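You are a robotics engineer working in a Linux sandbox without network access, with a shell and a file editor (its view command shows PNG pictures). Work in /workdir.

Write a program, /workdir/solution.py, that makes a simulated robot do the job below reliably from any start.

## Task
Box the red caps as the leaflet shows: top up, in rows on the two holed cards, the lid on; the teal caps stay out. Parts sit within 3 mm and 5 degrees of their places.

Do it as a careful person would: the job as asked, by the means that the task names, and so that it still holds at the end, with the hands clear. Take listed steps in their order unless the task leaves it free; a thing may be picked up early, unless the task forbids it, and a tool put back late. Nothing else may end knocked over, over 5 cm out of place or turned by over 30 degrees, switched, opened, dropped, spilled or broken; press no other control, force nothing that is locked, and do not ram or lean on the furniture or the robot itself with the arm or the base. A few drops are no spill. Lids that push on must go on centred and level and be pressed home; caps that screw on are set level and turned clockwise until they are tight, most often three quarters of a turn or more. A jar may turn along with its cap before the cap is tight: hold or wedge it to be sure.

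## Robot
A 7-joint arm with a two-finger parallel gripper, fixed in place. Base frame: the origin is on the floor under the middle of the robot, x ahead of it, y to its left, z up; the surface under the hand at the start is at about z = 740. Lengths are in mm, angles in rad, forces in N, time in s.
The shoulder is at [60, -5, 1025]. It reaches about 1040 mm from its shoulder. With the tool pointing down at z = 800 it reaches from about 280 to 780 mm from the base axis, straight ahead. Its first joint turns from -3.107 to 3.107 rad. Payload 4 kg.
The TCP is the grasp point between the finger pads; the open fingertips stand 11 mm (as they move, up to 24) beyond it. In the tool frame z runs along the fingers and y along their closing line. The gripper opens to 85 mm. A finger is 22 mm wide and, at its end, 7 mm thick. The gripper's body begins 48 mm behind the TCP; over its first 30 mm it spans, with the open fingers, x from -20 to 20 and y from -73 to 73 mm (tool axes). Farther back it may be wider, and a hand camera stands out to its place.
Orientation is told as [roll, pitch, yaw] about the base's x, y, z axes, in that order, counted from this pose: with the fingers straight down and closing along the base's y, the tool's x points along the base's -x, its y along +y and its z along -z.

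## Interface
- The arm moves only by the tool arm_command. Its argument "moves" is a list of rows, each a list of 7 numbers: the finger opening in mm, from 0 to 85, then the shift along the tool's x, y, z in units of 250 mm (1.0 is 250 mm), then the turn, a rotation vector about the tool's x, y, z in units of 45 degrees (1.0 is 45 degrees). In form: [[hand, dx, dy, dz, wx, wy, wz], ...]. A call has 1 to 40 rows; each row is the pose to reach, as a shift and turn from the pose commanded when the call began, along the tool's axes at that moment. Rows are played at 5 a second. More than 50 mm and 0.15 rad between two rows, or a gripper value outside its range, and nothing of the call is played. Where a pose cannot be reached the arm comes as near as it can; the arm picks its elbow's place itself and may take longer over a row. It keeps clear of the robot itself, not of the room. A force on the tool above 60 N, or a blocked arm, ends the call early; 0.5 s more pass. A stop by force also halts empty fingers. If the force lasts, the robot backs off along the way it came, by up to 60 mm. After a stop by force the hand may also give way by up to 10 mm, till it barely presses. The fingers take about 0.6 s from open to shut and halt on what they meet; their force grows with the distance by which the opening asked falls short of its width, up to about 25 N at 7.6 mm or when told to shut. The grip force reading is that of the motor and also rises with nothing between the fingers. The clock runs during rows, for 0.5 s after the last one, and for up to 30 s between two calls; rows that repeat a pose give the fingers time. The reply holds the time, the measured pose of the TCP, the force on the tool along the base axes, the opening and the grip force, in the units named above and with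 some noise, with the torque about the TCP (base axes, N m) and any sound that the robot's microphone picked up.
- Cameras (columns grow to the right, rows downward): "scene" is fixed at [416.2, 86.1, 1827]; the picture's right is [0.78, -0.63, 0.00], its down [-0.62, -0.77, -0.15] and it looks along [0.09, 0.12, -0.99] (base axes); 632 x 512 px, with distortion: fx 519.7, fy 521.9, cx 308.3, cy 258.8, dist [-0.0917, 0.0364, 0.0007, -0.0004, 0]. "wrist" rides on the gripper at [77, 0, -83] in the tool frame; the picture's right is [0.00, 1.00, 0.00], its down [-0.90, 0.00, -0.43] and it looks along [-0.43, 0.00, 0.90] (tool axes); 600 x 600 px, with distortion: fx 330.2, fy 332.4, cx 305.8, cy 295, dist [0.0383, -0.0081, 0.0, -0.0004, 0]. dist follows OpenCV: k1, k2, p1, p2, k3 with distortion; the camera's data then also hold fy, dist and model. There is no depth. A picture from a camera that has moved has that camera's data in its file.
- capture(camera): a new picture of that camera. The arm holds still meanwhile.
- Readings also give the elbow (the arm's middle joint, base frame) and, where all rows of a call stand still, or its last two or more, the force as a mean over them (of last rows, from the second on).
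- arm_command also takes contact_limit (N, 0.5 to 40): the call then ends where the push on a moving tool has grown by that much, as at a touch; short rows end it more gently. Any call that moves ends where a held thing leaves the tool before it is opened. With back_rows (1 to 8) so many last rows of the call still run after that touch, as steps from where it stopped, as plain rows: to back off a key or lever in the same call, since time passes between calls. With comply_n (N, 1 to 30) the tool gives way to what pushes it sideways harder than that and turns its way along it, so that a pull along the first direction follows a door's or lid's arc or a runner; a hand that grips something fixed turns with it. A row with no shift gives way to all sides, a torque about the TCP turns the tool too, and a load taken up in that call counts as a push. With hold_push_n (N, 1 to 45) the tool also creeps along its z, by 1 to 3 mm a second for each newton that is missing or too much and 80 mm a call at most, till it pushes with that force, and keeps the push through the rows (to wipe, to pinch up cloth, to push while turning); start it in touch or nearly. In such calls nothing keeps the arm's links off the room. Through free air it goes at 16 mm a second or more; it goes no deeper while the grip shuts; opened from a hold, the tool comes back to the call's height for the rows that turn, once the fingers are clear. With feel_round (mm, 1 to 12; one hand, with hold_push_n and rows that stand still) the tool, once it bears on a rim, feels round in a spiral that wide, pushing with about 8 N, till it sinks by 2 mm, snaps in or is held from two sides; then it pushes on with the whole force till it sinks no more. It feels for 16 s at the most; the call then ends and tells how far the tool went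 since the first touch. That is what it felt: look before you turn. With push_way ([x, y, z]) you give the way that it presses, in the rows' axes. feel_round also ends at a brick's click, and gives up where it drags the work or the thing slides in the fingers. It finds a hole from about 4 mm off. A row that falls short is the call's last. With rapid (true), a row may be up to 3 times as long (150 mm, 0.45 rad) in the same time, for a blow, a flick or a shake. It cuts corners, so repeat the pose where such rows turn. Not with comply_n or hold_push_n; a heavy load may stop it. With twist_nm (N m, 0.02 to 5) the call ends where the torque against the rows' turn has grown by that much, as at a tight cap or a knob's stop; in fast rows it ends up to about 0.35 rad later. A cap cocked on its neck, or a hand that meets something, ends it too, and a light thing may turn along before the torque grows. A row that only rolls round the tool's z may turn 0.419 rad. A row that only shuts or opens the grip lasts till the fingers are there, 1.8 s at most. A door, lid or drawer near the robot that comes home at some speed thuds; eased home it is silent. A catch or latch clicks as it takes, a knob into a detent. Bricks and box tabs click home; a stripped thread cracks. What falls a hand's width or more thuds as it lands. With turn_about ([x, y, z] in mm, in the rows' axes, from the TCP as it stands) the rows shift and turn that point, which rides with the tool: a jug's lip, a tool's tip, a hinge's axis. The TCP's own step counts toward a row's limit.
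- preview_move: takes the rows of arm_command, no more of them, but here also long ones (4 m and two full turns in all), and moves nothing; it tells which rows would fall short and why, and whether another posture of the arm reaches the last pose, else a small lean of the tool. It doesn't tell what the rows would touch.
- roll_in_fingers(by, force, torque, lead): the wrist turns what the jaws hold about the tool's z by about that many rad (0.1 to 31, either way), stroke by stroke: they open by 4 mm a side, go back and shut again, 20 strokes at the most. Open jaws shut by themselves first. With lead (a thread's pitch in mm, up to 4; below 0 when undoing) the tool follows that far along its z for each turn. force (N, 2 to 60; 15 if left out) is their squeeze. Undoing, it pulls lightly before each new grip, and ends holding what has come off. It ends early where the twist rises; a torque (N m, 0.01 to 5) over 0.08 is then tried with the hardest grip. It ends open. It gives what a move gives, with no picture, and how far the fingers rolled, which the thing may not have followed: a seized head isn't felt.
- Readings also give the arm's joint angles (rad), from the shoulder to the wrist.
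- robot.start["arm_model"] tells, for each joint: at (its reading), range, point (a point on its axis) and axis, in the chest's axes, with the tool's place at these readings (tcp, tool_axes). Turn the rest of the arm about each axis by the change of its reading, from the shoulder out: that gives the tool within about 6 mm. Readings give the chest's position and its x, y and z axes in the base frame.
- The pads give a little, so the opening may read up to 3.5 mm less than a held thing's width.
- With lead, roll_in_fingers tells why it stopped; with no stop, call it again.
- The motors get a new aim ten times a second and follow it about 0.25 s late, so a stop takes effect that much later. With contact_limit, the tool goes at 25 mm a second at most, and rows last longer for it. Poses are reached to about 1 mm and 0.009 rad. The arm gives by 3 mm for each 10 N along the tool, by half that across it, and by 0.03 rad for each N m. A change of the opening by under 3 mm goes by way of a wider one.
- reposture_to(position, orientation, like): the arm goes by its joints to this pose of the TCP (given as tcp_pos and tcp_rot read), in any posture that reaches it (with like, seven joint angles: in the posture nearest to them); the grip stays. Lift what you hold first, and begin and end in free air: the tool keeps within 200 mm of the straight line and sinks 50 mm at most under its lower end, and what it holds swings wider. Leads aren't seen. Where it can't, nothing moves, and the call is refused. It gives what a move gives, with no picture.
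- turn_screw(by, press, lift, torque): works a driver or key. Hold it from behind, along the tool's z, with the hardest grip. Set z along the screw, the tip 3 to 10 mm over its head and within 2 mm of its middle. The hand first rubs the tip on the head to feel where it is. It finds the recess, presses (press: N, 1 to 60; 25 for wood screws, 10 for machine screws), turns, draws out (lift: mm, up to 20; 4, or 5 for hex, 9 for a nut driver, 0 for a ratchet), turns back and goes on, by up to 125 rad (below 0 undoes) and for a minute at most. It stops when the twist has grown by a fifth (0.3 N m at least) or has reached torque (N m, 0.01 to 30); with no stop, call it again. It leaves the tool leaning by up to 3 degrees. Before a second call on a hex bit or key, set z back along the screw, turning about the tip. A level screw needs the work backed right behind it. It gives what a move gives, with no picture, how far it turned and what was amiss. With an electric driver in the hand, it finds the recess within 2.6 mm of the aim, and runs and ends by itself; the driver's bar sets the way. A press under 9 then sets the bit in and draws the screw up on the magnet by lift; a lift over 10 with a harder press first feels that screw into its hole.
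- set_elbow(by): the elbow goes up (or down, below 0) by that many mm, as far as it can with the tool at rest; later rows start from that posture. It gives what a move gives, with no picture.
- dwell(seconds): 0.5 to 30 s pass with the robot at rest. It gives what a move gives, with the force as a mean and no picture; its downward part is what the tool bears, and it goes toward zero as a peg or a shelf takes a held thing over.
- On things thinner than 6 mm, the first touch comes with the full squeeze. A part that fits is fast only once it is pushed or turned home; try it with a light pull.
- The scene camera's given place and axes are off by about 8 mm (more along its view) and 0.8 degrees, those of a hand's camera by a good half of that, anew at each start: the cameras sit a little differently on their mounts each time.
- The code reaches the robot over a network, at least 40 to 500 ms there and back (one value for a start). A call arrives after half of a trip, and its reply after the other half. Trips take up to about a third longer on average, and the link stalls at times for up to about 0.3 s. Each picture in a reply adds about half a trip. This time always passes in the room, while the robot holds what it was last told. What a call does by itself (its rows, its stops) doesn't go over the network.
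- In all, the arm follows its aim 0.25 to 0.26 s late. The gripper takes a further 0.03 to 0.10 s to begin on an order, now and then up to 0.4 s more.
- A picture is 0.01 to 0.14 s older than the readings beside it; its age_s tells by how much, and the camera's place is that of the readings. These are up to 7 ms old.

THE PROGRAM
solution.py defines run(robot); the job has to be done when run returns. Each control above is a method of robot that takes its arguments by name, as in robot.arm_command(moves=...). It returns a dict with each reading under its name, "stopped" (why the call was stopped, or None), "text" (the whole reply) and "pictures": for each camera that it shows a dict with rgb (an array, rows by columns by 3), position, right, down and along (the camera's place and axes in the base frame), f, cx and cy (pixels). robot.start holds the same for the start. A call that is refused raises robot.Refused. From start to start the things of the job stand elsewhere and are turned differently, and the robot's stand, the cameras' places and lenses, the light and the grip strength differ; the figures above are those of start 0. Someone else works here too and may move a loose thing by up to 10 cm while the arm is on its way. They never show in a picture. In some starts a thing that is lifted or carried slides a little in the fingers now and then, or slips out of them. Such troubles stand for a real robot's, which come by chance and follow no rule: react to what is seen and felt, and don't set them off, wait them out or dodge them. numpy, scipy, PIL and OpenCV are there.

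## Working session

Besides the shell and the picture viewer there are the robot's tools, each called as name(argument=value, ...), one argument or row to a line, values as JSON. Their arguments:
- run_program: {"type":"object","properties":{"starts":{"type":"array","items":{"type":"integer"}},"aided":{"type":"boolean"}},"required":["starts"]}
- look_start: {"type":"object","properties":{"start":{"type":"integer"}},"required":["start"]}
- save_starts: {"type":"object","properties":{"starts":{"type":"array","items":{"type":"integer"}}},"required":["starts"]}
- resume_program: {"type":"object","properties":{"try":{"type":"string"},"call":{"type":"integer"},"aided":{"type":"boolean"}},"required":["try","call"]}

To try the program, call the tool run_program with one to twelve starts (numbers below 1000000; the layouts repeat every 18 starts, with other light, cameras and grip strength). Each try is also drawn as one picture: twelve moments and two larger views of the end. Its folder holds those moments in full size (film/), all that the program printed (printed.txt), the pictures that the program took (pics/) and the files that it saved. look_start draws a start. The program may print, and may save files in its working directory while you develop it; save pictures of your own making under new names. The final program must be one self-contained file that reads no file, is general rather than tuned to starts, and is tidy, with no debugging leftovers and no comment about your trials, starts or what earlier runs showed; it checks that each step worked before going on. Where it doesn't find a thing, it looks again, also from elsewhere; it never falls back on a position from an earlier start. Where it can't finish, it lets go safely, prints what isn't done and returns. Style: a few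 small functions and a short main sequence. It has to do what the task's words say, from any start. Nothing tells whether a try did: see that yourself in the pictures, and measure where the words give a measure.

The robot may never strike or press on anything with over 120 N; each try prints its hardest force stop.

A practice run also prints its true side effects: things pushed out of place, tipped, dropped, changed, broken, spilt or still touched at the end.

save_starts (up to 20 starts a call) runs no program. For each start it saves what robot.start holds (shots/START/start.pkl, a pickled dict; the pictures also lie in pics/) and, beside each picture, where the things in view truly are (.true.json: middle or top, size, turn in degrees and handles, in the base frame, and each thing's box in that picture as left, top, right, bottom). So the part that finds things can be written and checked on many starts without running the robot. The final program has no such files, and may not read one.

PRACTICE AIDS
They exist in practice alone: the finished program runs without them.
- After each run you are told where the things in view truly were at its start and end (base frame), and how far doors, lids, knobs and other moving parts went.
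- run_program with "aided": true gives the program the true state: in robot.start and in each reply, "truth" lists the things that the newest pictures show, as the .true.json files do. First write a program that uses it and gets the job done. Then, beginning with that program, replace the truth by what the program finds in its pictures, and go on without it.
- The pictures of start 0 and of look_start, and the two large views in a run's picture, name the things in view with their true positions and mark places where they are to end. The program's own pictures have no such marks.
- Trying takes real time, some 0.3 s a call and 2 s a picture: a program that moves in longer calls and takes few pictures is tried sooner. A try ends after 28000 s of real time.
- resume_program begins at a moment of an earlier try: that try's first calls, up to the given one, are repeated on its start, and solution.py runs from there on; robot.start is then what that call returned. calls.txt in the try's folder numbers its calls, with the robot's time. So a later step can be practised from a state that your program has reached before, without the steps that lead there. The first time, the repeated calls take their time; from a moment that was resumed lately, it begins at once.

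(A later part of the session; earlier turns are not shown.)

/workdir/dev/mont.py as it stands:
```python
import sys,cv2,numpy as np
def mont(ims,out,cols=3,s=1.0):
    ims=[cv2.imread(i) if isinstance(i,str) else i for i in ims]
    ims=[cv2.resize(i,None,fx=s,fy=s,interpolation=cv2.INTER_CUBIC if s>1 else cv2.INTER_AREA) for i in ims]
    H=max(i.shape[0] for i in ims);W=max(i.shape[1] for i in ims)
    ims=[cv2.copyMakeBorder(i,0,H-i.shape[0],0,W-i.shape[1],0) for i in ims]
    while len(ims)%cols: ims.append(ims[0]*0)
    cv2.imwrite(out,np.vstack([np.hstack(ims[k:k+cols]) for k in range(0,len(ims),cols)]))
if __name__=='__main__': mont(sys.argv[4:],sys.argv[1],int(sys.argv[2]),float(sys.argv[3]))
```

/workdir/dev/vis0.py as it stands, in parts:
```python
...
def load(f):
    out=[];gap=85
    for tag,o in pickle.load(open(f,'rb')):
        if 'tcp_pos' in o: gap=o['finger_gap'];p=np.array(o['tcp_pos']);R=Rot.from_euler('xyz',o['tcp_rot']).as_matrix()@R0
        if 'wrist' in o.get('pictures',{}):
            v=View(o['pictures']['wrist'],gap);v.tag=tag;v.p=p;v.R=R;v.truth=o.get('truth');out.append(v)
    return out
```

```bash
cd /workdir && python3 - <<'EOF'
import json
for f in ['scene','wrist']:
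    d=json.load(open(f'shots/74/pics/000_{f}.true.json'))
    d=d if isinstance(d,list) else d.get('things',d)
    for t in d:
        s=json.dumps(t)
        if 'tray' in s: print(f,s[:220])
EOF
python3 - <<'EOF'
import sys,glob,os,cv2
sys.path.insert(0,'dev')
from mont import mont
def around(s,lo,hi):
    fs=sorted(glob.glob(f'runs/020_start{s}/pics/*_wrist.png'))
    return [f for f in fs if lo<=int(os.path.basename(f)[:3])<=hi]
for s,lo,hi in [(69,265,312),(70,205,262),(76,520,560)]:
    print(s,[os.path.basename(f)[:3] for f in around(s,lo,hi)])
EOF
sed -n 255,296p runs/020_start69/calls.txt | tr '\n' ';'; echo; sed -n 205,242p runs/020_start70/calls.txt | tr '\n' ';'
```

```text
69 ['268', '274', '288', '292', '302', '305', '308', '311']
70 ['206', '211', '218', '235', '239', '249', '252', '255', '258', '261']
76 ['525', '543', '547', '551', '554', '557', '560']
255 414.5 s capture;256 416.4 s arm_command;257 420.2 s arm_command;258 421.0 s arm_command;259 421.0 s capture;260 423.7 s arm_command;261 425.2 s arm_command;262 426.6 s arm_command;263 427.9 s arm_command;264 429.5 s arm_command;265 431.2 s arm_command;266 435.0 s arm_command;267 435.8 s arm_command;268 435.8 s capture;269 438.2 s arm_command;270 439.0 s arm_command;271 439.1 s capture;272 441.5 s arm_command;273 442.2 s arm_command;274 442.3 s capture;275 444.7 s arm_command;276 445.5 s arm_command;277 445.5 s capture;278 448.0 s arm_command;279 448.7 s arm_command;280 448.8 s capture;281 451.0 s arm_command;282 451.8 s arm_command;283 451.8 s capture;284 454.9 s arm_command;285 455.7 s arm_command;286 455.7 s capture;287 459.4 s arm_command;288 460.1 s arm_command;289 460.1 s capture;290 463.8 s arm_command;291 464.5 s arm_command;292 464.6 s capture;293 488.3 s arm_command;294 489.5 s arm_command;295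 490.7 s arm_command;296 491.4 s arm_command;
205 384.1 s arm_command;206 384.3 s capture;207 387.0 s arm_command;208 388.8 s arm_command;209 390.8 s arm_command;210 393.1 s arm_command;211 395.0 s arm_command;212 400.3 s arm_command;213 401.2 s arm_command;214 402.2 s arm_command;215 402.4 s capture;216 404.9 s arm_command;217 405.8 s arm_command;218 406.0 s capture;219 408.7 s arm_command;220 409.6 s arm_command;221 409.8 s capture;222 412.7 s arm_command;223 413.6 s arm_command;224 413.8 s capture;225 416.5 s arm_command;226 417.4 s arm_command;227 417.7 s capture;228 420.2 s arm_command;229 421.1 s arm_command;230 421.3 s capture;231 424.8 s arm_command;232 425.8 s arm_command;233 426.0 s capture;234 429.9 s arm_command;235 430.8 s arm_command;236 431.1 s capture;237 435.0 s arm_command;238 436.0 s arm_command;239 436.2 s capture;240 462.0 s arm_command;241 463.3 s arm_command;242 464.6 s arm_command;
```

```bash
cd /workdir && head -c 900 shots/74/pics/000_scene.true.json; echo; python3 - <<'EOF'
import sys,glob,os,cv2
sys.path.insert(0,'dev')
from mont import mont
def lab(s,n):
    im=cv2.imread(f'runs/020_start{s}/pics/{n}_wrist.png'); cv2.putText(im,f'{s} {n}',(8,30),0,1,(255,255,255),2); return im
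mont([lab(69,'274'),lab(69,'288'),lab(69,'292'),lab(69,'302'),
      lab(70,'218'),lab(70,'235'),lab(70,'239'),lab(70,'249'),
      lab(76,'525'),lab(76,'543'),lab(76,'547'),lab(76,'551')],'dev/ev20.png',4,0.6)
EOF
```

```text
{"time_s": 0.0, "things": [{"name": "cap carton", "centre": [555.0, 179.0, 767.0], "size": [167.0, 129.0, 54.0], "yaw": -91.0, "tilt": 0, "foot_top_z": [740.0, 794.0], "box": [224, 197, 295, 290]}, {"name": "holed card", "centre": [760.0, 400.0, 752.0], "size": [156.0, 118.0, 23.0], "yaw": -90.0, "tilt": 0, "foot_top_z": [740.0, 763.0], "box": [100, 202, 184, 282]}, {"name": "drained cap", "centre": [398.0, 399.0, 750.0], "size": [31.0, 29.0, 21.0], "yaw": -10.0, "tilt": 0, "foot_top_z": [740.0, 761.0], "box": [233, 352, 248, 368]}, {"name": "drained cap", "centre": [475.0, 459.0, 750.0], "size": [31.0, 29.0, 21.0], "yaw": 162.0, "tilt": 0, "foot_top_z": [740.0, 761.0], "box": [190, 344, 204, 358]}, {"name": "drained cap", "centre": [538.0, 519.0, 750.0], "size": [31.0, 29.0, 21.0], "yaw": -34.0, "tilt": 0, "foot_top_z": [740.0, 761.0], "box": [151, 340, 166, 355]}, {"name": "drained cap
```

View /workdir/dev/ev20.png

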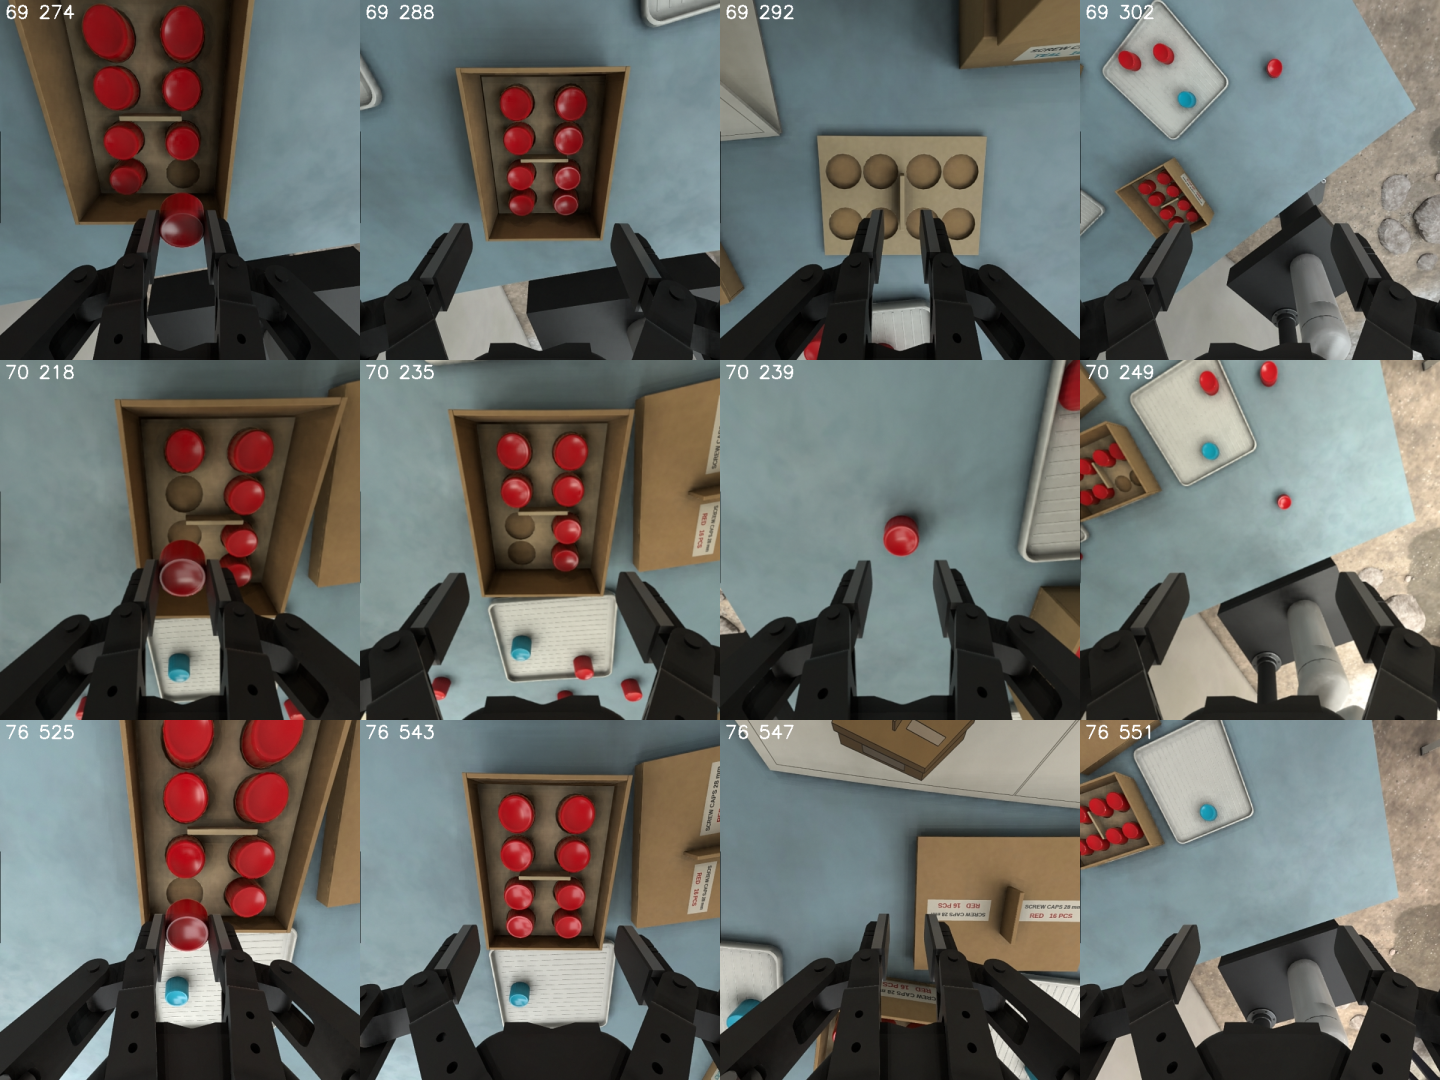

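```bash
cd /workdir && ls runs/020_start74/film | head -30; python3 - <<'EOF'
import json,glob,os
for f in sorted(glob.glob('runs/020_start69/pics/*_wrist.json')):
    n=int(os.path.basename(f)[:3])
    if 285<=n<=345:
        d=json.load(open(f)); print(n,{k:d[k] for k in d if k in('position','pos','along')})
EOF
python3 - <<'EOF'
import cv2,glob,numpy as np,sys
sys.path.insert(0,'dev')
from mont import mont
fs=sorted(glob.glob('runs/020_start74/film/*'))
sc=[f for f in fs if 'wrist' not in f]
a=cv2.imread('runs/020_start74/pics/000_scene.png'); b=cv2.imread(sc[-1])
print(sc[-1],a.shape,b.shape)
if a.shape==b.shape:
    d=cv2.absdiff(a,b)
    mont([x[110:380,120:420] for x in (a,b,np.clip(d.astype(int)*3,0,255).astype(np.uint8))],'dev/ev74.png',3,1.6)
EOF
```

```text
00_0s.png
01_27s.png
02_92s.png
03_127s.png
04_164s.png
05_207s.png
06_258s.png
07_323s.png
08_402s.png
09_524s.png
10_645s.png
11_792s.png
288 {'position': [514.4, 99.2, 962.1], 'along': [-0.4186, 0.104, -0.9022]}
292 {'position': [873.4, -157.1, 931.6], 'along': [-0.1645, 0.0138, -0.9863]}
302 {'position': [459.1, -190.2, 1189.3], 'along': [-0.2517, 0.2239, -0.9415]}
305 {'position': [685.7, -174.1, 1188.3], 'along': [-0.2112, 0.0027, -0.9774]}
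308 {'position': [704.4, 120.0, 1189.7], 'along': [-0.2523, 0.02, -0.9675]}
311 {'position': [458.8, 129.5, 1190.6], 'along': [-0.2774, -0.1864, -0.9425]}
315 {'position': [461.8, 416.4, 1188.8], 'along': [-0.2954, -0.1663, -0.9408]}
318 {'position': [667.4, 352.0, 1184.3], 'along': [-0.0874, -0.0855, -0.9925]}
321 {'position': [439.6, 169.2, 1026.5], 'along': [0.0249, -0.2419, -0.97]}
324 {'position': [546.0, 144.7, 1010.5], 'along': [-0.4147, -0.1232, -0.9016]}
327 {'position': [473.2, 63.3, 1026.6], 'along': [-0.1058, 0.2134, -0.9712]}
333 {'position': [512.3, 98.6, 960.5], 'along': [-0.4169, 0.1016, -0.9032]}
337 {'position': [852.6, -224.9, 932.6], 'along': [-0.1644, 0.0112, -0.9863]}
344 {'position': [444.9, 110.2, 946.5], 'along': [-0.0342, -0.1639, -0.9859]}
runs/020_start74/film/11_792s.png (512, 632, 3) (400, 640, 3)
```

```bash
cd /workdir && python3 - <<'EOF'
import cv2,glob,numpy as np,sys
sys.path.insert(0,'dev')
from mont import mont
a=cv2.imread('runs/020_start74/film/00_0s.png'); b=cv2.imread('runs/020_start74/film/11_792s.png')
d=np.clip(cv2.absdiff(a,b).astype(int)*3,0,255).astype(np.uint8)
top=[cv2.resize(x[80:300,150:400],(600,528),interpolation=cv2.INTER_CUBIC) for x in (a,b,d)]
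bot=[cv2.imread(f'runs/020_start69/pics/{n}_wrist.png') for n in ('292','305','337')]
mont(top+bot,'dev/ev74.png',3,0.8)
EOF
```

```text
(no output)
```

View /workdir/dev/ev74.png

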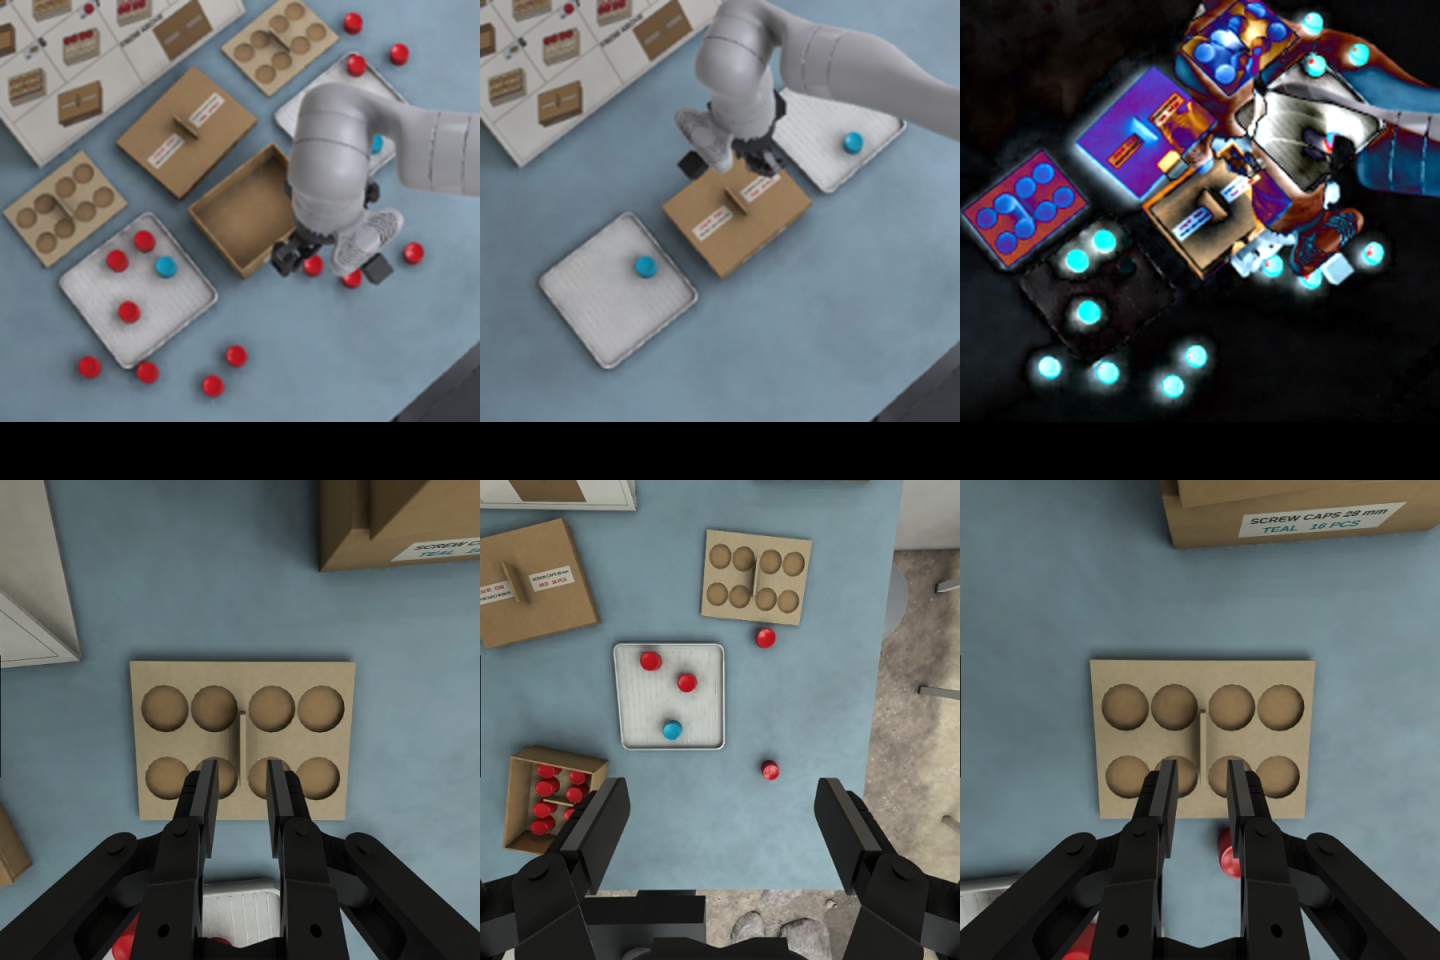

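run_program(
  starts=[1003,20418,77777,135790,246802,314159,420001,555553,618034,707107,866025,999983],
)

```text
start 1003: the program ran to its end; ended at 1026 s after 563 calls; force stops 0; side effects: none; picture: runs/022_start1003/film.png
truly, at the start (base frame, mm): cap carton middle [580.0, 261.0, 767.0], turned -92.0 degrees; holed card middle [751.0, 496.0, 752.0], turned -90.0 degrees; drained cap middle [634.0, 435.0, 754.0], turned 168.0 degrees; drained cap middle [339.0, 545.0, 750.0], turned 131.0 degrees; drained cap middle [376.0, 264.0, 750.0], turned 89.0 degrees; drained cap middle [410.0, 595.0, 750.0], turned 58.0 degrees; drained cap middle [449.0, 387.0, 750.0], turned -55.0 degrees; drained cap middle [489.0, 661.0, 750.0], turned -104.0 degrees; drained cap middle [373.0, 371.0, 750.0], turned -132.0 degrees; drained cap middle [464.0, 329.0, 750.0], turned 108.0 degrees; holed card middle [757.0, 65.0, 752.0], turned -88.0 degrees; drained cap middle [512.0, 129.0, 754.0], turned -168.0 degrees; drained cap middle [428.0, 4.0, 750.0], turned -123.0 degrees; drained cap middle [616.0, -117.0, 750.0], turned -88.0 degrees; drained cap middle [631.0, 34.0, 754.0], turned 123.0 degrees; drained cap middle [450.0, -55.0, 750.0], turned -4.0 degrees
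truly, at the end (base frame, mm): carton lid middle [579.0, 262.0, 798.0], turned -91.0 degrees; drained cap middle [522.0, 65.0, 754.0], turned -50.0 degrees; draining tray middle [575.0, 65.0, 746.0], turned -90.0 degrees; drained cap middle [574.0, 442.0, 754.0], turned 110.0 degrees; draining tray middle [575.0, 495.0, 746.0], turned -90.0 degrees; cap packing leaflet middle [943.0, 285.0, 873.0], turned -89.0 degrees
Done: both cards and all 16 red caps are in the carton, and the lid is on.

start 20418: the program ran to its end; ended at 926 s after 501 calls; force stops 0; side effects: none; picture: runs/022_start20418/film.png
truly, at the start (base frame, mm): cap carton middle [574.0, 119.0, 767.0], turned -95.0 degrees; holed card middle [748.0, 338.0, 752.0], turned -88.0 degrees; drained cap middle [372.0, 378.0, 750.0], turned -41.0 degrees; drained cap middle [588.0, 403.0, 754.0], turned -24.0 degrees; drained cap middle [523.0, 276.0, 754.0], turned -166.0 degrees; drained cap middle [766.0, 466.0, 750.0], turned -52.0 degrees; drained cap middle [577.0, 347.0, 754.0], turned 70.0 degrees; drained cap middle [365.0, 293.0, 750.0], turned -59.0 degrees; drained cap middle [701.0, 465.0, 750.0], turned 170.0 degrees; drained cap middle [422.0, 469.0, 750.0], turned 1.0 degrees; holed card middle [757.0, -85.0, 752.0], turned -88.0 degrees; drained cap middle [430.0, 269.0, 750.0], turned 26.0 degrees; drained cap middle [695.0, -219.0, 750.0], turned -92.0 degrees; drained cap middle [462.0, -223.0, 750.0], turned 46.0 degrees; drained cap middle [431.0, -136.0, 750.0], turned 41.0 degrees; drained cap middle [433.0, 195.0, 750.0], turned -44.0 degrees
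truly, at the end (base frame, mm): cap carton middle [576.0, 119.0, 767.0], turned -94.0 degrees; carton lid middle [576.0, 119.0, 798.0], turned -94.0 degrees; drained cap middle [522.0, -85.0, 754.0], turned -50.0 degrees; draining tray middle [575.0, -85.0, 746.0], turned -90.0 degrees; draining tray middle [575.0, 345.0, 746.0], turned -90.0 degrees; cap packing leaflet middle [934.0, 130.0, 873.0], turned -90.0 degrees
Trouble: the card could not be picked up.
Done: both cards and all 16 red caps are in the carton, and the lid is on.

start 77777: the program ran to its end; ended at 841 s after 489 calls; force stops 0; side effects: none; picture: runs/022_start77777/film.png
truly, at the start (base frame, mm): cap carton middle [573.0, 260.0, 767.0], turned -86.0 degrees; holed card middle [757.0, 492.0, 752.0], turned -97.0 degrees; drained cap middle [515.0, 493.0, 754.0], turned 176.0 degrees; drained cap middle [392.0, 411.0, 750.0], turned 151.0 degrees; drained cap middle [369.0, 468.0, 750.0], turned 124.0 degrees; drained cap middle [459.0, 324.0, 750.0], turned -16.0 degrees; drained cap middle [572.0, 653.0, 750.0], turned -33.0 degrees; drained cap middle [465.0, 379.0, 750.0], turned -39.0 degrees; drained cap middle [510.0, 549.0, 754.0], turned -117.0 degrees; drained cap middle [424.0, 633.0, 750.0], turned -154.0 degrees; holed card middle [757.0, 93.0, 752.0], turned -92.0 degrees; drained cap middle [401.0, 134.0, 750.0], turned -156.0 degrees; drained cap middle [390.0, 312.0, 750.0], turned 124.0 degrees; drained cap middle [434.0, 251.0, 750.0], turned -74.0 degrees; drained cap middle [797.0, -49.0, 750.0], turned 139.0 degrees; drained cap middle [391.0, 78.0, 750.0], turned 16.0 degrees
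truly, at the end (base frame, mm): carton lid middle [574.0, 260.0, 798.0], turned -87.0 degrees; drained cap middle [522.0, 65.0, 754.0], turned -50.0 degrees; draining tray middle [575.0, 65.0, 746.0], turned -90.0 degrees; drained cap middle [574.0, 442.0, 754.0], turned 110.0 degrees; draining tray middle [575.0, 495.0, 746.0], turned -90.0 degrees; cap packing leaflet middle [943.0, 296.0, 873.0], turned -90.0 degrees
Done: both cards and all 16 red caps are in the carton, and the lid is on.

start 135790: the program ran to its end; ended at 825 s after 515 calls; force stops 0; side effects: none; picture: runs/022_start135790/film.png
truly, at the start (base frame, mm): cap carton middle [572.0, 230.0, 767.0], turned -95.0 degrees; holed card middle [757.0, 445.0, 752.0], turned -92.0 degrees; drained cap middle [735.0, 606.0, 750.0], turned -37.0 degrees; drained cap middle [369.0, 310.0, 750.0], turned 23.0 degrees; drained cap middle [511.0, 410.0, 754.0], turned -92.0 degrees; drained cap middle [446.0, 571.0, 750.0], turned 35.0 degrees; drained cap middle [380.0, 394.0, 750.0], turned 41.0 degrees; drained cap middle [551.0, 612.0, 750.0], turned 126.0 degrees; drained cap middle [507.0, 488.0, 754.0], turned 145.0 degrees; drained cap middle [639.0, 417.0, 754.0], turned -68.0 degrees; holed card middle [747.0, 8.0, 752.0], turned -91.0 degrees; drained cap middle [459.0, 310.0, 750.0], turned 144.0 degrees; drained cap middle [421.0, 48.0, 750.0], turned 72.0 degrees; drained cap middle [366.0, -76.0, 750.0], turned 172.0 degrees; drained cap middle [616.0, -41.0, 754.0], turned -19.0 degrees; drained cap middle [701.0, -117.0, 750.0], turned 5.0 degrees
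truly, at the end (base frame, mm): cap carton middle [574.0, 230.0, 767.0], turned -95.0 degrees; carton lid middle [575.0, 231.0, 798.0], turned -95.0 degrees; drained cap middle [574.0, 392.0, 754.0], turned 110.0 degrees; drained cap middle [522.0, 15.0, 754.0], turned -50.0 degrees; draining tray middle [575.0, 15.0, 746.0], turned -90.0 degrees; draining tray middle [575.0, 445.0, 746.0], turned -90.0 degrees; cap packing leaflet middle [934.0, 230.0, 873.0], turned -90.0 degrees
Done: both cards and all 16 red caps are in the carton, and the lid is on.

start 246802: the program ran to its end; ended at 950 s after 562 calls; force stops 0; side effects: none; picture: runs/022_start246802/film.png
truly, at the start (base frame, mm): cap carton middle [567.0, 263.0, 767.0], turned -93.0 degrees; holed card middle [780.0, 528.0, 752.0], turned -73.0 degrees; drained cap middle [378.0, 511.0, 750.0], turned -174.0 degrees; drained cap middle [489.0, 638.0, 750.0], turned -88.0 degrees; drained cap middle [414.0, 586.0, 750.0], turned -42.0 degrees; drained cap middle [580.0, 644.0, 750.0], turned -64.0 degrees; drained cap middle [379.0, 339.0, 750.0], turned 158.0 degrees; drained cap middle [442.0, 307.0, 750.0], turned -50.0 degrees; drained cap middle [549.0, 497.0, 754.0], turned 127.0 degrees; drained cap middle [554.0, 556.0, 754.0], turned -85.0 degrees; holed card middle [757.0, 83.0, 752.0], turned -92.0 degrees; drained cap middle [459.0, 208.0, 750.0], turned -143.0 degrees; drained cap middle [582.0, 90.0, 754.0], turned -141.0 degrees; drained cap middle [388.0, -42.0, 750.0], turned -173.0 degrees; drained cap middle [629.0, -90.0, 750.0], turned -155.0 degrees; drained cap middle [643.0, 78.0, 754.0], turned -54.0 degrees
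truly, at the end (base frame, mm): carton lid middle [567.0, 264.0, 798.0], turned -92.0 degrees; drained cap middle [522.0, 65.0, 754.0], turned -50.0 degrees; draining tray middle [575.0, 65.0, 746.0], turned -90.0 degrees; drained cap middle [574.0, 442.0, 754.0], turned 110.0 degrees; draining tray middle [575.0, 495.0, 746.0], turned -90.0 degrees; cap packing leaflet middle [938.0, 199.0, 873.0], turned -89.0 degrees
Trouble: the card is not where it was.
Done: both cards and all 16 red caps are in the carton, and the lid is on.

start 314159: the program ran to its end; ended at 923 s after 488 calls; force stops 0; side effects: none; picture: runs/022_start314159/film.png
truly, at the start (base frame, mm): cap carton middle [557.0, 106.0, 767.0], turned -91.0 degrees; holed card middle [752.0, 339.0, 752.0], turned -85.0 degrees; drained cap middle [628.0, 310.0, 754.0], turned 110.0 degrees; drained cap middle [582.0, 463.0, 750.0], turned 7.0 degrees; drained cap middle [581.0, 374.0, 754.0], turned -132.0 degrees; drained cap middle [510.0, 401.0, 754.0], turned 18.0 degrees; drained cap middle [365.0, 283.0, 750.0], turned 139.0 degrees; drained cap middle [665.0, 515.0, 750.0], turned -9.0 degrees; drained cap middle [412.0, 457.0, 750.0], turned 107.0 degrees; drained cap middle [377.0, 366.0, 750.0], turned 87.0 degrees; holed card middle [777.0, -204.0, 752.0], turned 180.0 degrees; drained cap middle [590.0, -231.0, 750.0], turned 150.0 degrees; drained cap middle [428.0, -130.0, 750.0], turned -147.0 degrees; drained cap middle [401.0, 200.0, 750.0], turned -164.0 degrees; drained cap middle [780.0, -53.0, 750.0], turned -11.0 degrees; drained cap middle [636.0, -38.0, 754.0], turned -82.0 degrees
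truly, at the end (base frame, mm): cap carton middle [558.0, 106.0, 767.0], turned -91.0 degrees; carton lid middle [559.0, 106.0, 798.0], turned -91.0 degrees; drained cap middle [522.0, -85.0, 754.0], turned -50.0 degrees; draining tray middle [575.0, -85.0, 746.0], turned -90.0 degrees; draining tray middle [575.0, 345.0, 746.0], turned -90.0 degrees; cap packing leaflet middle [934.0, 130.0, 873.0], turned -90.0 degrees
Done: both cards and all 16 red caps are in the carton, and the lid is on.

start 420001: the program ran to its end; ended at 917 s after 514 calls; force stops 0; side effects: none; picture: runs/022_start420001/film.png
truly, at the start (base frame, mm): cap carton middle [573.0, 190.0, 767.0], turned -93.0 degrees; holed card middle [756.0, 390.0, 752.0], turned -91.0 degrees; drained cap middle [471.0, 332.0, 750.0], turned 75.0 degrees; drained cap middle [563.0, 561.0, 750.0], turned -29.0 degrees; drained cap middle [367.0, 284.0, 750.0], turned -99.0 degrees; drained cap middle [567.0, 409.0, 754.0], turned 59.0 degrees; drained cap middle [641.0, 438.0, 754.0], turned 127.0 degrees; drained cap middle [683.0, 526.0, 750.0], turned 4.0 degrees; drained cap middle [619.0, 505.0, 750.0], turned 14.0 degrees; drained cap middle [656.0, 362.0, 754.0], turned 167.0 degrees; holed card middle [747.0, -59.0, 752.0], turned -96.0 degrees; drained cap middle [425.0, 320.0, 750.0], turned 120.0 degrees; drained cap middle [657.0, -212.0, 750.0], turned 165.0 degrees; drained cap middle [578.0, -172.0, 750.0], turned 12.0 degrees; drained cap middle [356.0, 38.0, 750.0], turned 168.0 degrees; drained cap middle [428.0, 94.0, 750.0], turned -70.0 degrees
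truly, at the end (base frame, mm): cap carton middle [546.0, 203.0, 767.0], turned -96.0 degrees; carton lid middle [547.0, 203.0, 798.0], turned -96.0 degrees; drained cap middle [584.0, 336.0, 754.0], turned 109.0 degrees; drained cap middle [522.0, -35.0, 754.0], turned -50.0 degrees; draining tray middle [575.0, -35.0, 746.0], turned -90.0 degrees; draining tray middle [586.0, 389.0, 746.0], turned -91.0 degrees; cap packing leaflet middle [934.0, 180.0, 873.0], turned -90.0 degrees
Trouble: the carton has been moved.
Done: both cards and all 16 red caps are in the carton, and the lid is on.

start 555553: the program ran to its end; ended at 910 s after 574 calls; force stops 0; side effects: none; picture: runs/022_start555553/film.png
truly, at the start (base frame, mm): cap carton middle [621.0, 63.0, 767.0], turned 94.0 degrees; holed card middle [800.0, 268.0, 752.0], turned -94.0 degrees; drained cap middle [561.0, 265.0, 754.0], turned -91.0 degrees; drained cap middle [734.0, 467.0, 750.0], turned 39.0 degrees; drained cap middle [476.0, -2.0, 750.0], turned -33.0 degrees; drained cap middle [402.0, 113.0, 750.0], turned 133.0 degrees; drained cap middle [408.0, 221.0, 750.0], turned 49.0 degrees; drained cap middle [679.0, 298.0, 754.0], turned -121.0 degrees; drained cap middle [612.0, 483.0, 750.0], turned -39.0 degrees; drained cap middle [347.0, 237.0, 750.0], turned 42.0 degrees; holed card middle [798.0, -121.0, 752.0], turned -90.0 degrees; drained cap middle [477.0, 136.0, 750.0], turned -40.0 degrees; drained cap middle [516.0, -224.0, 750.0], turned -159.0 degrees; drained cap middle [363.0, -103.0, 750.0], turned 69.0 degrees; drained cap middle [639.0, -280.0, 750.0], turned -47.0 degrees; drained cap middle [455.0, -216.0, 750.0], turned 166.0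 degrees
truly, at the end (base frame, mm): cap carton middle [620.0, 64.0, 767.0], turned 94.0 degrees; carton lid middle [621.0, 64.0, 798.0], turned -86.0 degrees; drained cap middle [572.0, -135.0, 754.0], turned -50.0 degrees; draining tray middle [625.0, -135.0, 746.0], turned -90.0 degrees; draining tray middle [625.0, 295.0, 746.0], turned -90.0 degrees; cap packing leaflet middle [982.0, 86.0, 873.0], turned -90.0 degrees
Done: both cards and all 16 red caps are in the carton, and the lid is on.

start 618034: the program ran to its end; ended at 1317 s after 648 calls; force stops 0; side effects: none; picture: runs/022_start618034/film.png
truly, at the start (base frame, mm): cap carton middle [567.0, 263.0, 767.0], turned -93.0 degrees; holed card middle [780.0, 528.0, 752.0], turned -73.0 degrees; drained cap middle [378.0, 511.0, 750.0], turned -174.0 degrees; drained cap middle [489.0, 638.0, 750.0], turned -88.0 degrees; drained cap middle [415.0, 586.0, 750.0], turned -42.0 degrees; drained cap middle [581.0, 644.0, 750.0], turned -64.0 degrees; drained cap middle [379.0, 339.0, 750.0], turned 158.0 degrees; drained cap middle [442.0, 307.0, 750.0], turned -50.0 degrees; drained cap middle [549.0, 497.0, 754.0], turned 127.0 degrees; drained cap middle [554.0, 556.0, 754.0], turned -85.0 degrees; holed card middle [757.0, 83.0, 752.0], turned -92.0 degrees; drained cap middle [459.0, 208.0, 750.0], turned -143.0 degrees; drained cap middle [582.0, 90.0, 754.0], turned -141.0 degrees; drained cap middle [388.0, -42.0, 750.0], turned -173.0 degrees; drained cap middle [629.0, -91.0, 750.0], turned -155.0 degrees; drained cap middle [643.0, 78.0, 754.0], turned -54.0 degrees
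truly, at the end (base frame, mm): cap carton middle [567.0, 264.0, 767.0], turned -93.0 degrees; carton lid middle [566.0, 265.0, 798.0], turned -93.0 degrees; drained cap middle [522.0, 65.0, 754.0], turned -50.0 degrees; draining tray middle [575.0, 65.0, 746.0], turned -90.0 degrees; drained cap middle [574.0, 442.0, 754.0], turned 110.0 degrees; draining tray middle [575.0, 495.0, 746.0], turned -90.0 degrees; cap packing leaflet middle [938.0, 198.0, 873.0], turned -89.0 degrees
Trouble: the card is not where it was.
Trouble: a cap slipped out of the fingers.
Done: both cards and all 16 red caps are in the carton, and the lid is on.

start 707107: the program ran to its end; ended at 861 s after 531 calls; force stops 0; side effects: none; picture: runs/022_start707107/film.png
truly, at the start (base frame, mm): cap carton middle [580.0, 261.0, 767.0], turned -92.0 degrees; holed card middle [751.0, 496.0, 752.0], turned -90.0 degrees; drained cap middle [634.0, 435.0, 754.0], turned 168.0 degrees; drained cap middle [339.0, 545.0, 750.0], turned 131.0 degrees; drained cap middle [376.0, 264.0, 750.0], turned 89.0 degrees; drained cap middle [410.0, 595.0, 750.0], turned 58.0 degrees; drained cap middle [449.0, 387.0, 750.0], turned -55.0 degrees; drained cap middle [489.0, 661.0, 750.0], turned -104.0 degrees; drained cap middle [373.0, 371.0, 750.0], turned -132.0 degrees; drained cap middle [464.0, 329.0, 750.0], turned 108.0 degrees; holed card middle [757.0, 65.0, 752.0], turned -88.0 degrees; drained cap middle [512.0, 129.0, 754.0], turned -168.0 degrees; drained cap middle [428.0, 4.0, 750.0], turned -123.0 degrees; drained cap middle [616.0, -117.0, 750.0], turned -88.0 degrees; drained cap middle [631.0, 34.0, 754.0], turned 123.0 degrees; drained cap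 middle [450.0, -55.0, 750.0], turned -4.0 degrees
truly, at the end (base frame, mm): carton lid middle [580.0, 261.0, 798.0], turned -92.0 degrees; drained cap middle [522.0, 65.0, 754.0], turned -50.0 degrees; draining tray middle [575.0, 65.0, 746.0], turned -90.0 degrees; drained cap middle [574.0, 442.0, 754.0], turned 110.0 degrees; draining tray middle [575.0, 495.0, 746.0], turned -90.0 degrees; cap packing leaflet middle [943.0, 285.0, 873.0], turned -89.0 degrees
Done: both cards and all 16 red caps are in the carton, and the lid is on.

start 866025: the program ran to its end; ended at 915 s after 484 calls; force stops 0; side effects: none; picture: runs/022_start866025/film.png
truly, at the start (base frame, mm): cap carton middle [575.0, 87.0, 767.0], turned -90.0 degrees; holed card middle [749.0, 292.0, 752.0], turned -88.0 degrees; drained cap middle [620.0, 306.0, 754.0], turned -171.0 degrees; drained cap middle [537.0, 294.0, 754.0], turned -19.0 degrees; drained cap middle [377.0, 286.0, 750.0], turned -67.0 degrees; drained cap middle [740.0, 425.0, 750.0], turned 169.0 degrees; drained cap middle [485.0, 407.0, 750.0], turned 116.0 degrees; drained cap middle [351.0, 138.0, 750.0], turned 133.0 degrees; drained cap middle [512.0, 472.0, 750.0], turned 19.0 degrees; drained cap middle [612.0, 359.0, 754.0], turned 76.0 degrees; holed card middle [757.0, -135.0, 752.0], turned -88.0 degrees; drained cap middle [365.0, -22.0, 750.0], turned 10.0 degrees; drained cap middle [410.0, -204.0, 750.0], turned 25.0 degrees; drained cap middle [638.0, -312.0, 750.0], turned -88.0 degrees; drained cap middle [645.0, -147.0, 754.0], turned -105.0 degrees; drained cap middle [474.0, -259.0, 750.0], turned 153.0 degrees
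truly, at the end (base frame, mm): cap carton middle [577.0, 87.0, 767.0], turned -90.0 degrees; carton lid middle [578.0, 87.0, 798.0], turned -90.0 degrees; drained cap middle [574.0, 242.0, 754.0], turned 110.0 degrees; drained cap middle [527.0, -133.0, 754.0], turned -48.0 degrees; draining tray middle [580.0, -131.0, 746.0], turned -88.0 degrees; draining tray middle [575.0, 295.0, 746.0], turned -90.0 degrees; cap packing leaflet middle [938.0, 95.0, 873.0], turned -89.0 degrees
Done: both cards and all 16 red caps are in the carton, and the lid is on.

start 999983: the program ran to its end; ended at 950 s after 484 calls; force stops 0; side effects: none; picture: runs/022_start999983/film.png
truly, at the start (base frame, mm): cap carton middle [571.0, 177.0, 767.0], turned -81.0 degrees; holed card middle [754.0, 392.0, 752.0], turned -90.0 degrees; drained cap middle [524.0, 446.0, 754.0], turned -90.0 degrees; drained cap middle [715.0, 557.0, 750.0], turned -104.0 degrees; drained cap middle [429.0, 140.0, 750.0], turned 71.0 degrees; drained cap middle [406.0, 544.0, 750.0], turned -27.0 degrees; drained cap middle [441.0, 421.0, 750.0], turned -144.0 degrees; drained cap middle [638.0, 442.0, 754.0], turned -16.0 degrees; drained cap middle [647.0, 534.0, 750.0], turned 169.0 degrees; drained cap middle [584.0, 424.0, 754.0], turned -169.0 degrees; holed card middle [757.0, -35.0, 752.0], turned -88.0 degrees; drained cap middle [454.0, 222.0, 750.0], turned 137.0 degrees; drained cap middle [406.0, 58.0, 750.0], turned 33.0 degrees; drained cap middle [576.0, 16.0, 754.0], turned 30.0 degrees; drained cap middle [386.0, -14.0, 750.0], turned 77.0 degrees; drained cap middle [544.0, -185.0, 750.0], turned -123.0 degrees
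truly, at the end (base frame, mm): cap carton middle [572.0, 177.0, 767.0], turned -81.0 degrees; carton lid middle [573.0, 178.0, 798.0], turned -81.0 degrees; drained cap middle [522.0, -35.0, 754.0], turned -50.0 degrees; drained cap middle [574.0, 342.0, 754.0], turned 110.0 degrees; draining tray middle [575.0, -35.0, 746.0], turned -90.0 degrees; draining tray middle [575.0, 395.0, 746.0], turned -90.0 degrees; cap packing leaflet middle [934.0, 180.0, 873.0], turned -90.0 degrees
Done: both cards and all 16 red caps are in the carton, and the lid is on.
```

```bash
cd /workdir && timeout 570 python3 dev/verify.py 22 1003 20418 77777 135790 246802 314159 420001 555553 618034 707107 866025 999983; cmp solution.py runs/022_start1003/solution.py && echo same
```

```text
(22, 1003) layer1 296_wrist.png agree 0.89 max 1.0 mean 0.7  layer2 581_wrist.png agree 0.82 max 0.9 mean 0.6
(22, 20418) layer1 304_wrist.png agree 0.94 max 1.1 mean 0.6  layer2 529_wrist.png agree 0.86 max 1.1 mean 0.5
(22, 77777) layer1 255_wrist.png agree 0.94 max 0.8 mean 0.4  layer2 514_wrist.png agree 0.87 max 1.2 mean 0.8
(22, 135790) layer1 281_wrist.png agree 0.94 max 1.7 mean 1.0  layer2 540_wrist.png agree 0.77 max 1.4 mean 0.7
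(22, 246802) layer1 324_wrist.png agree 0.92 max 1.2 mean 0.6  layer2 586_wrist.png agree 0.85 max 1.1 mean 0.8
(22, 314159) layer1 271_wrist.png agree 0.92 max 1.8 mean 0.8  layer2 509_wrist.png agree 0.90 max 0.7 mean 0.4
(22, 420001) layer1 274_wrist.png agree 0.94 max 1.6 mean 0.8  layer2 541_wrist.png agree 0.80 max 1.0 mean 0.6
(22, 555553) layer1 308_wrist.png agree 0.92 max 1.0 mean 0.7  layer2 596_wrist.png agree 0.88 max 1.0 mean 0.6
(22, 618034) layer1 424_wrist.png agree 0.93 max 1.0 mean 0.7  layer2 672_wrist.png agree 0.84 max 1.1 mean 0.7
(22, 707107) layer1 283_wrist.png agree 0.92 max 1.5 mean 0.7  layer2 557_wrist.png agree 0.82 max 1.0 mean 0.7
(22, 866025) layer1 280_wrist.png agree 0.88 max 1.3 mean 0.7  layer2 511_wrist.png agree 0.79 max 1.3 mean 0.7
(22, 999983) layer1 261_wrist.png agree 0.93 max 1.2 mean 0.9  layer2 506_wrist.png agree 0.83 max 1.3 mean 0.8
same
```

View /workdir/dev/v22_L1.png

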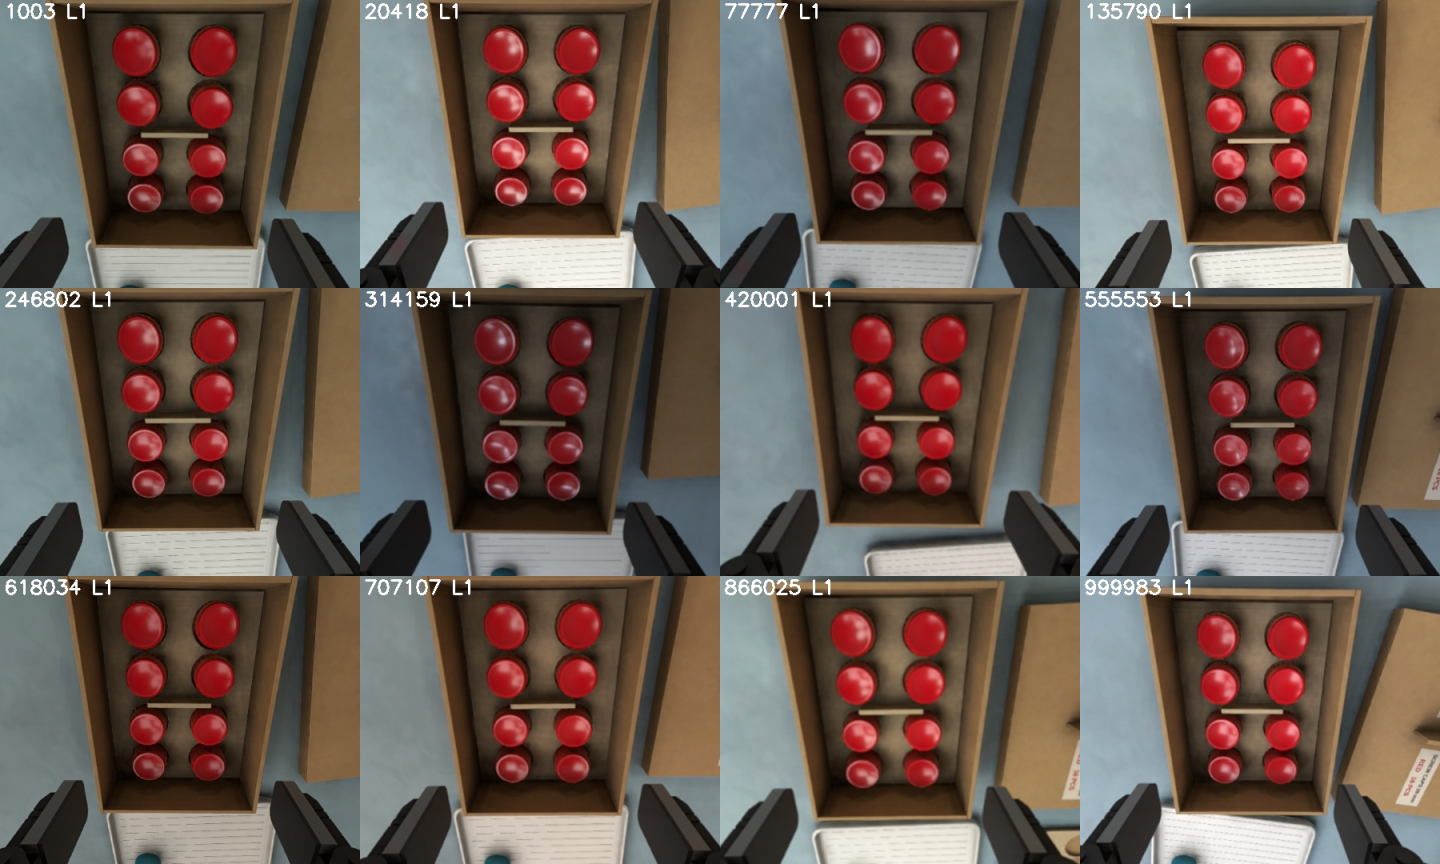

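View /workdir/dev/v22_L2.png

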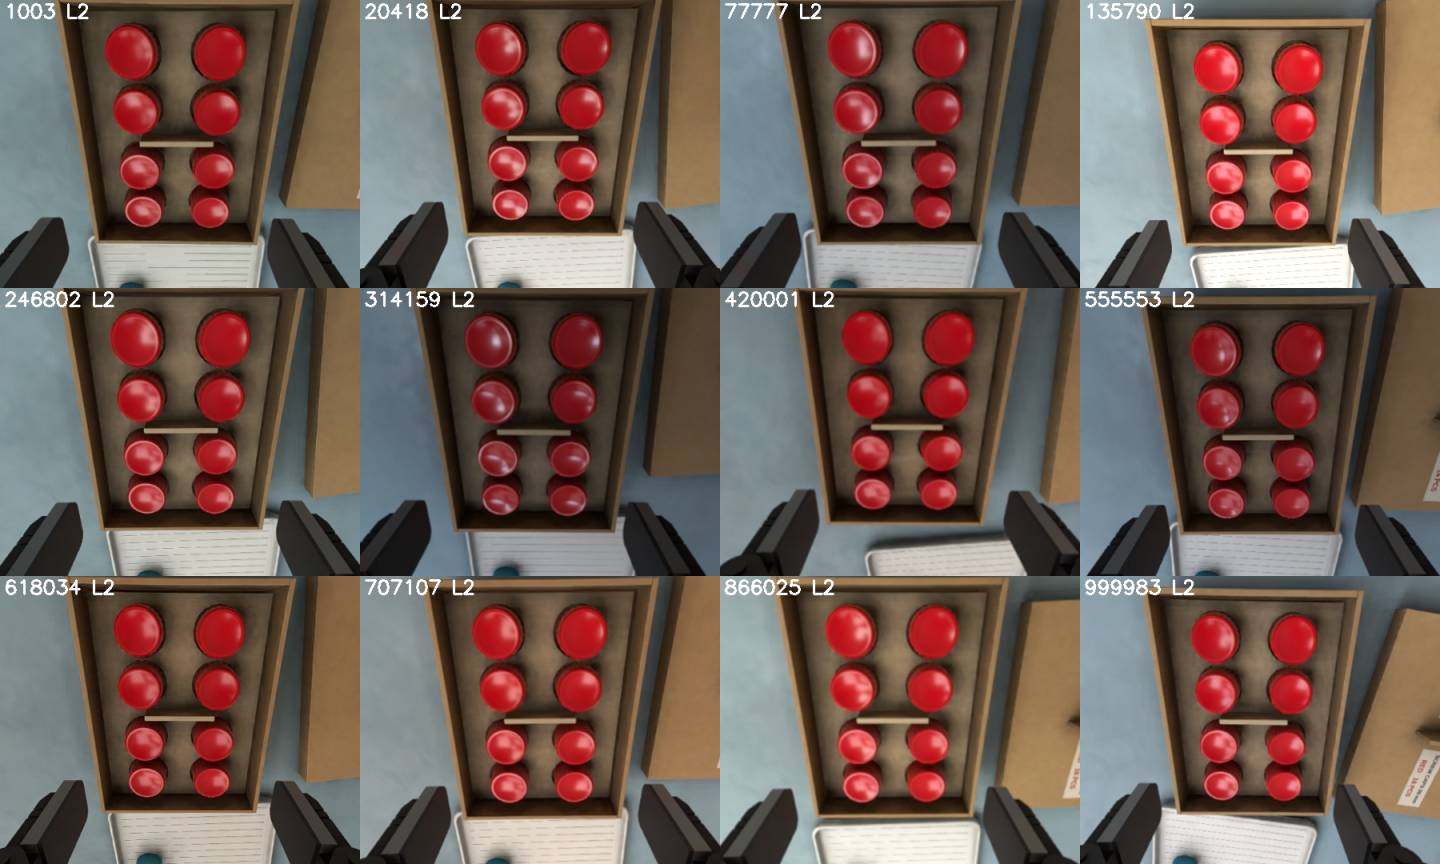

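```bash
cd /workdir && python3 - <<'EOF'
import cv2,glob,numpy as np,sys
sys.path.insert(0,'dev')
from mont import mont
ims=[]
for s in (420001,866025):
    fs=sorted(glob.glob(f'runs/022_start{s}/film/*'))
    a,b=cv2.imread(fs[0]),cv2.imread(fs[-1])
    d=np.clip(cv2.absdiff(a,b).astype(int)*3,0,255).astype(np.uint8)
    ims+=[cv2.resize(x[60:300,150:420],(540,480),interpolation=cv2.INTER_CUBIC) for x in (a,b,d)]
mont(ims,'dev/ev22.png',3,0.85)
ends=[]
for d in sorted(glob.glob('runs/022_start*')):
    f=sorted(glob.glob(d+'/pics/*_wrist.png'))[-1]
    im=cv2.imread(f); cv2.putText(im,d.split('start')[1],(8,34),0,1.2,(255,255,255),2); ends.append(im[:450])
mont(ends,'dev/end22.png',4,0.55)
EOF
cat runs/019_start*/printed.txt runs/020_start*/printed.txt runs/022_start*/printed.txt | sort | uniq -c
```

```text
     36 Done: both cards and all 16 red caps are in the carton, and the lid is on.
      2 Trouble: a cap slipped out of the fingers.
      2 Trouble: the card could not be picked up.
      3 Trouble: the card is not where it was.
      2 Trouble: the carton has been moved.
      2 Trouble: the lid is not where it was.
```

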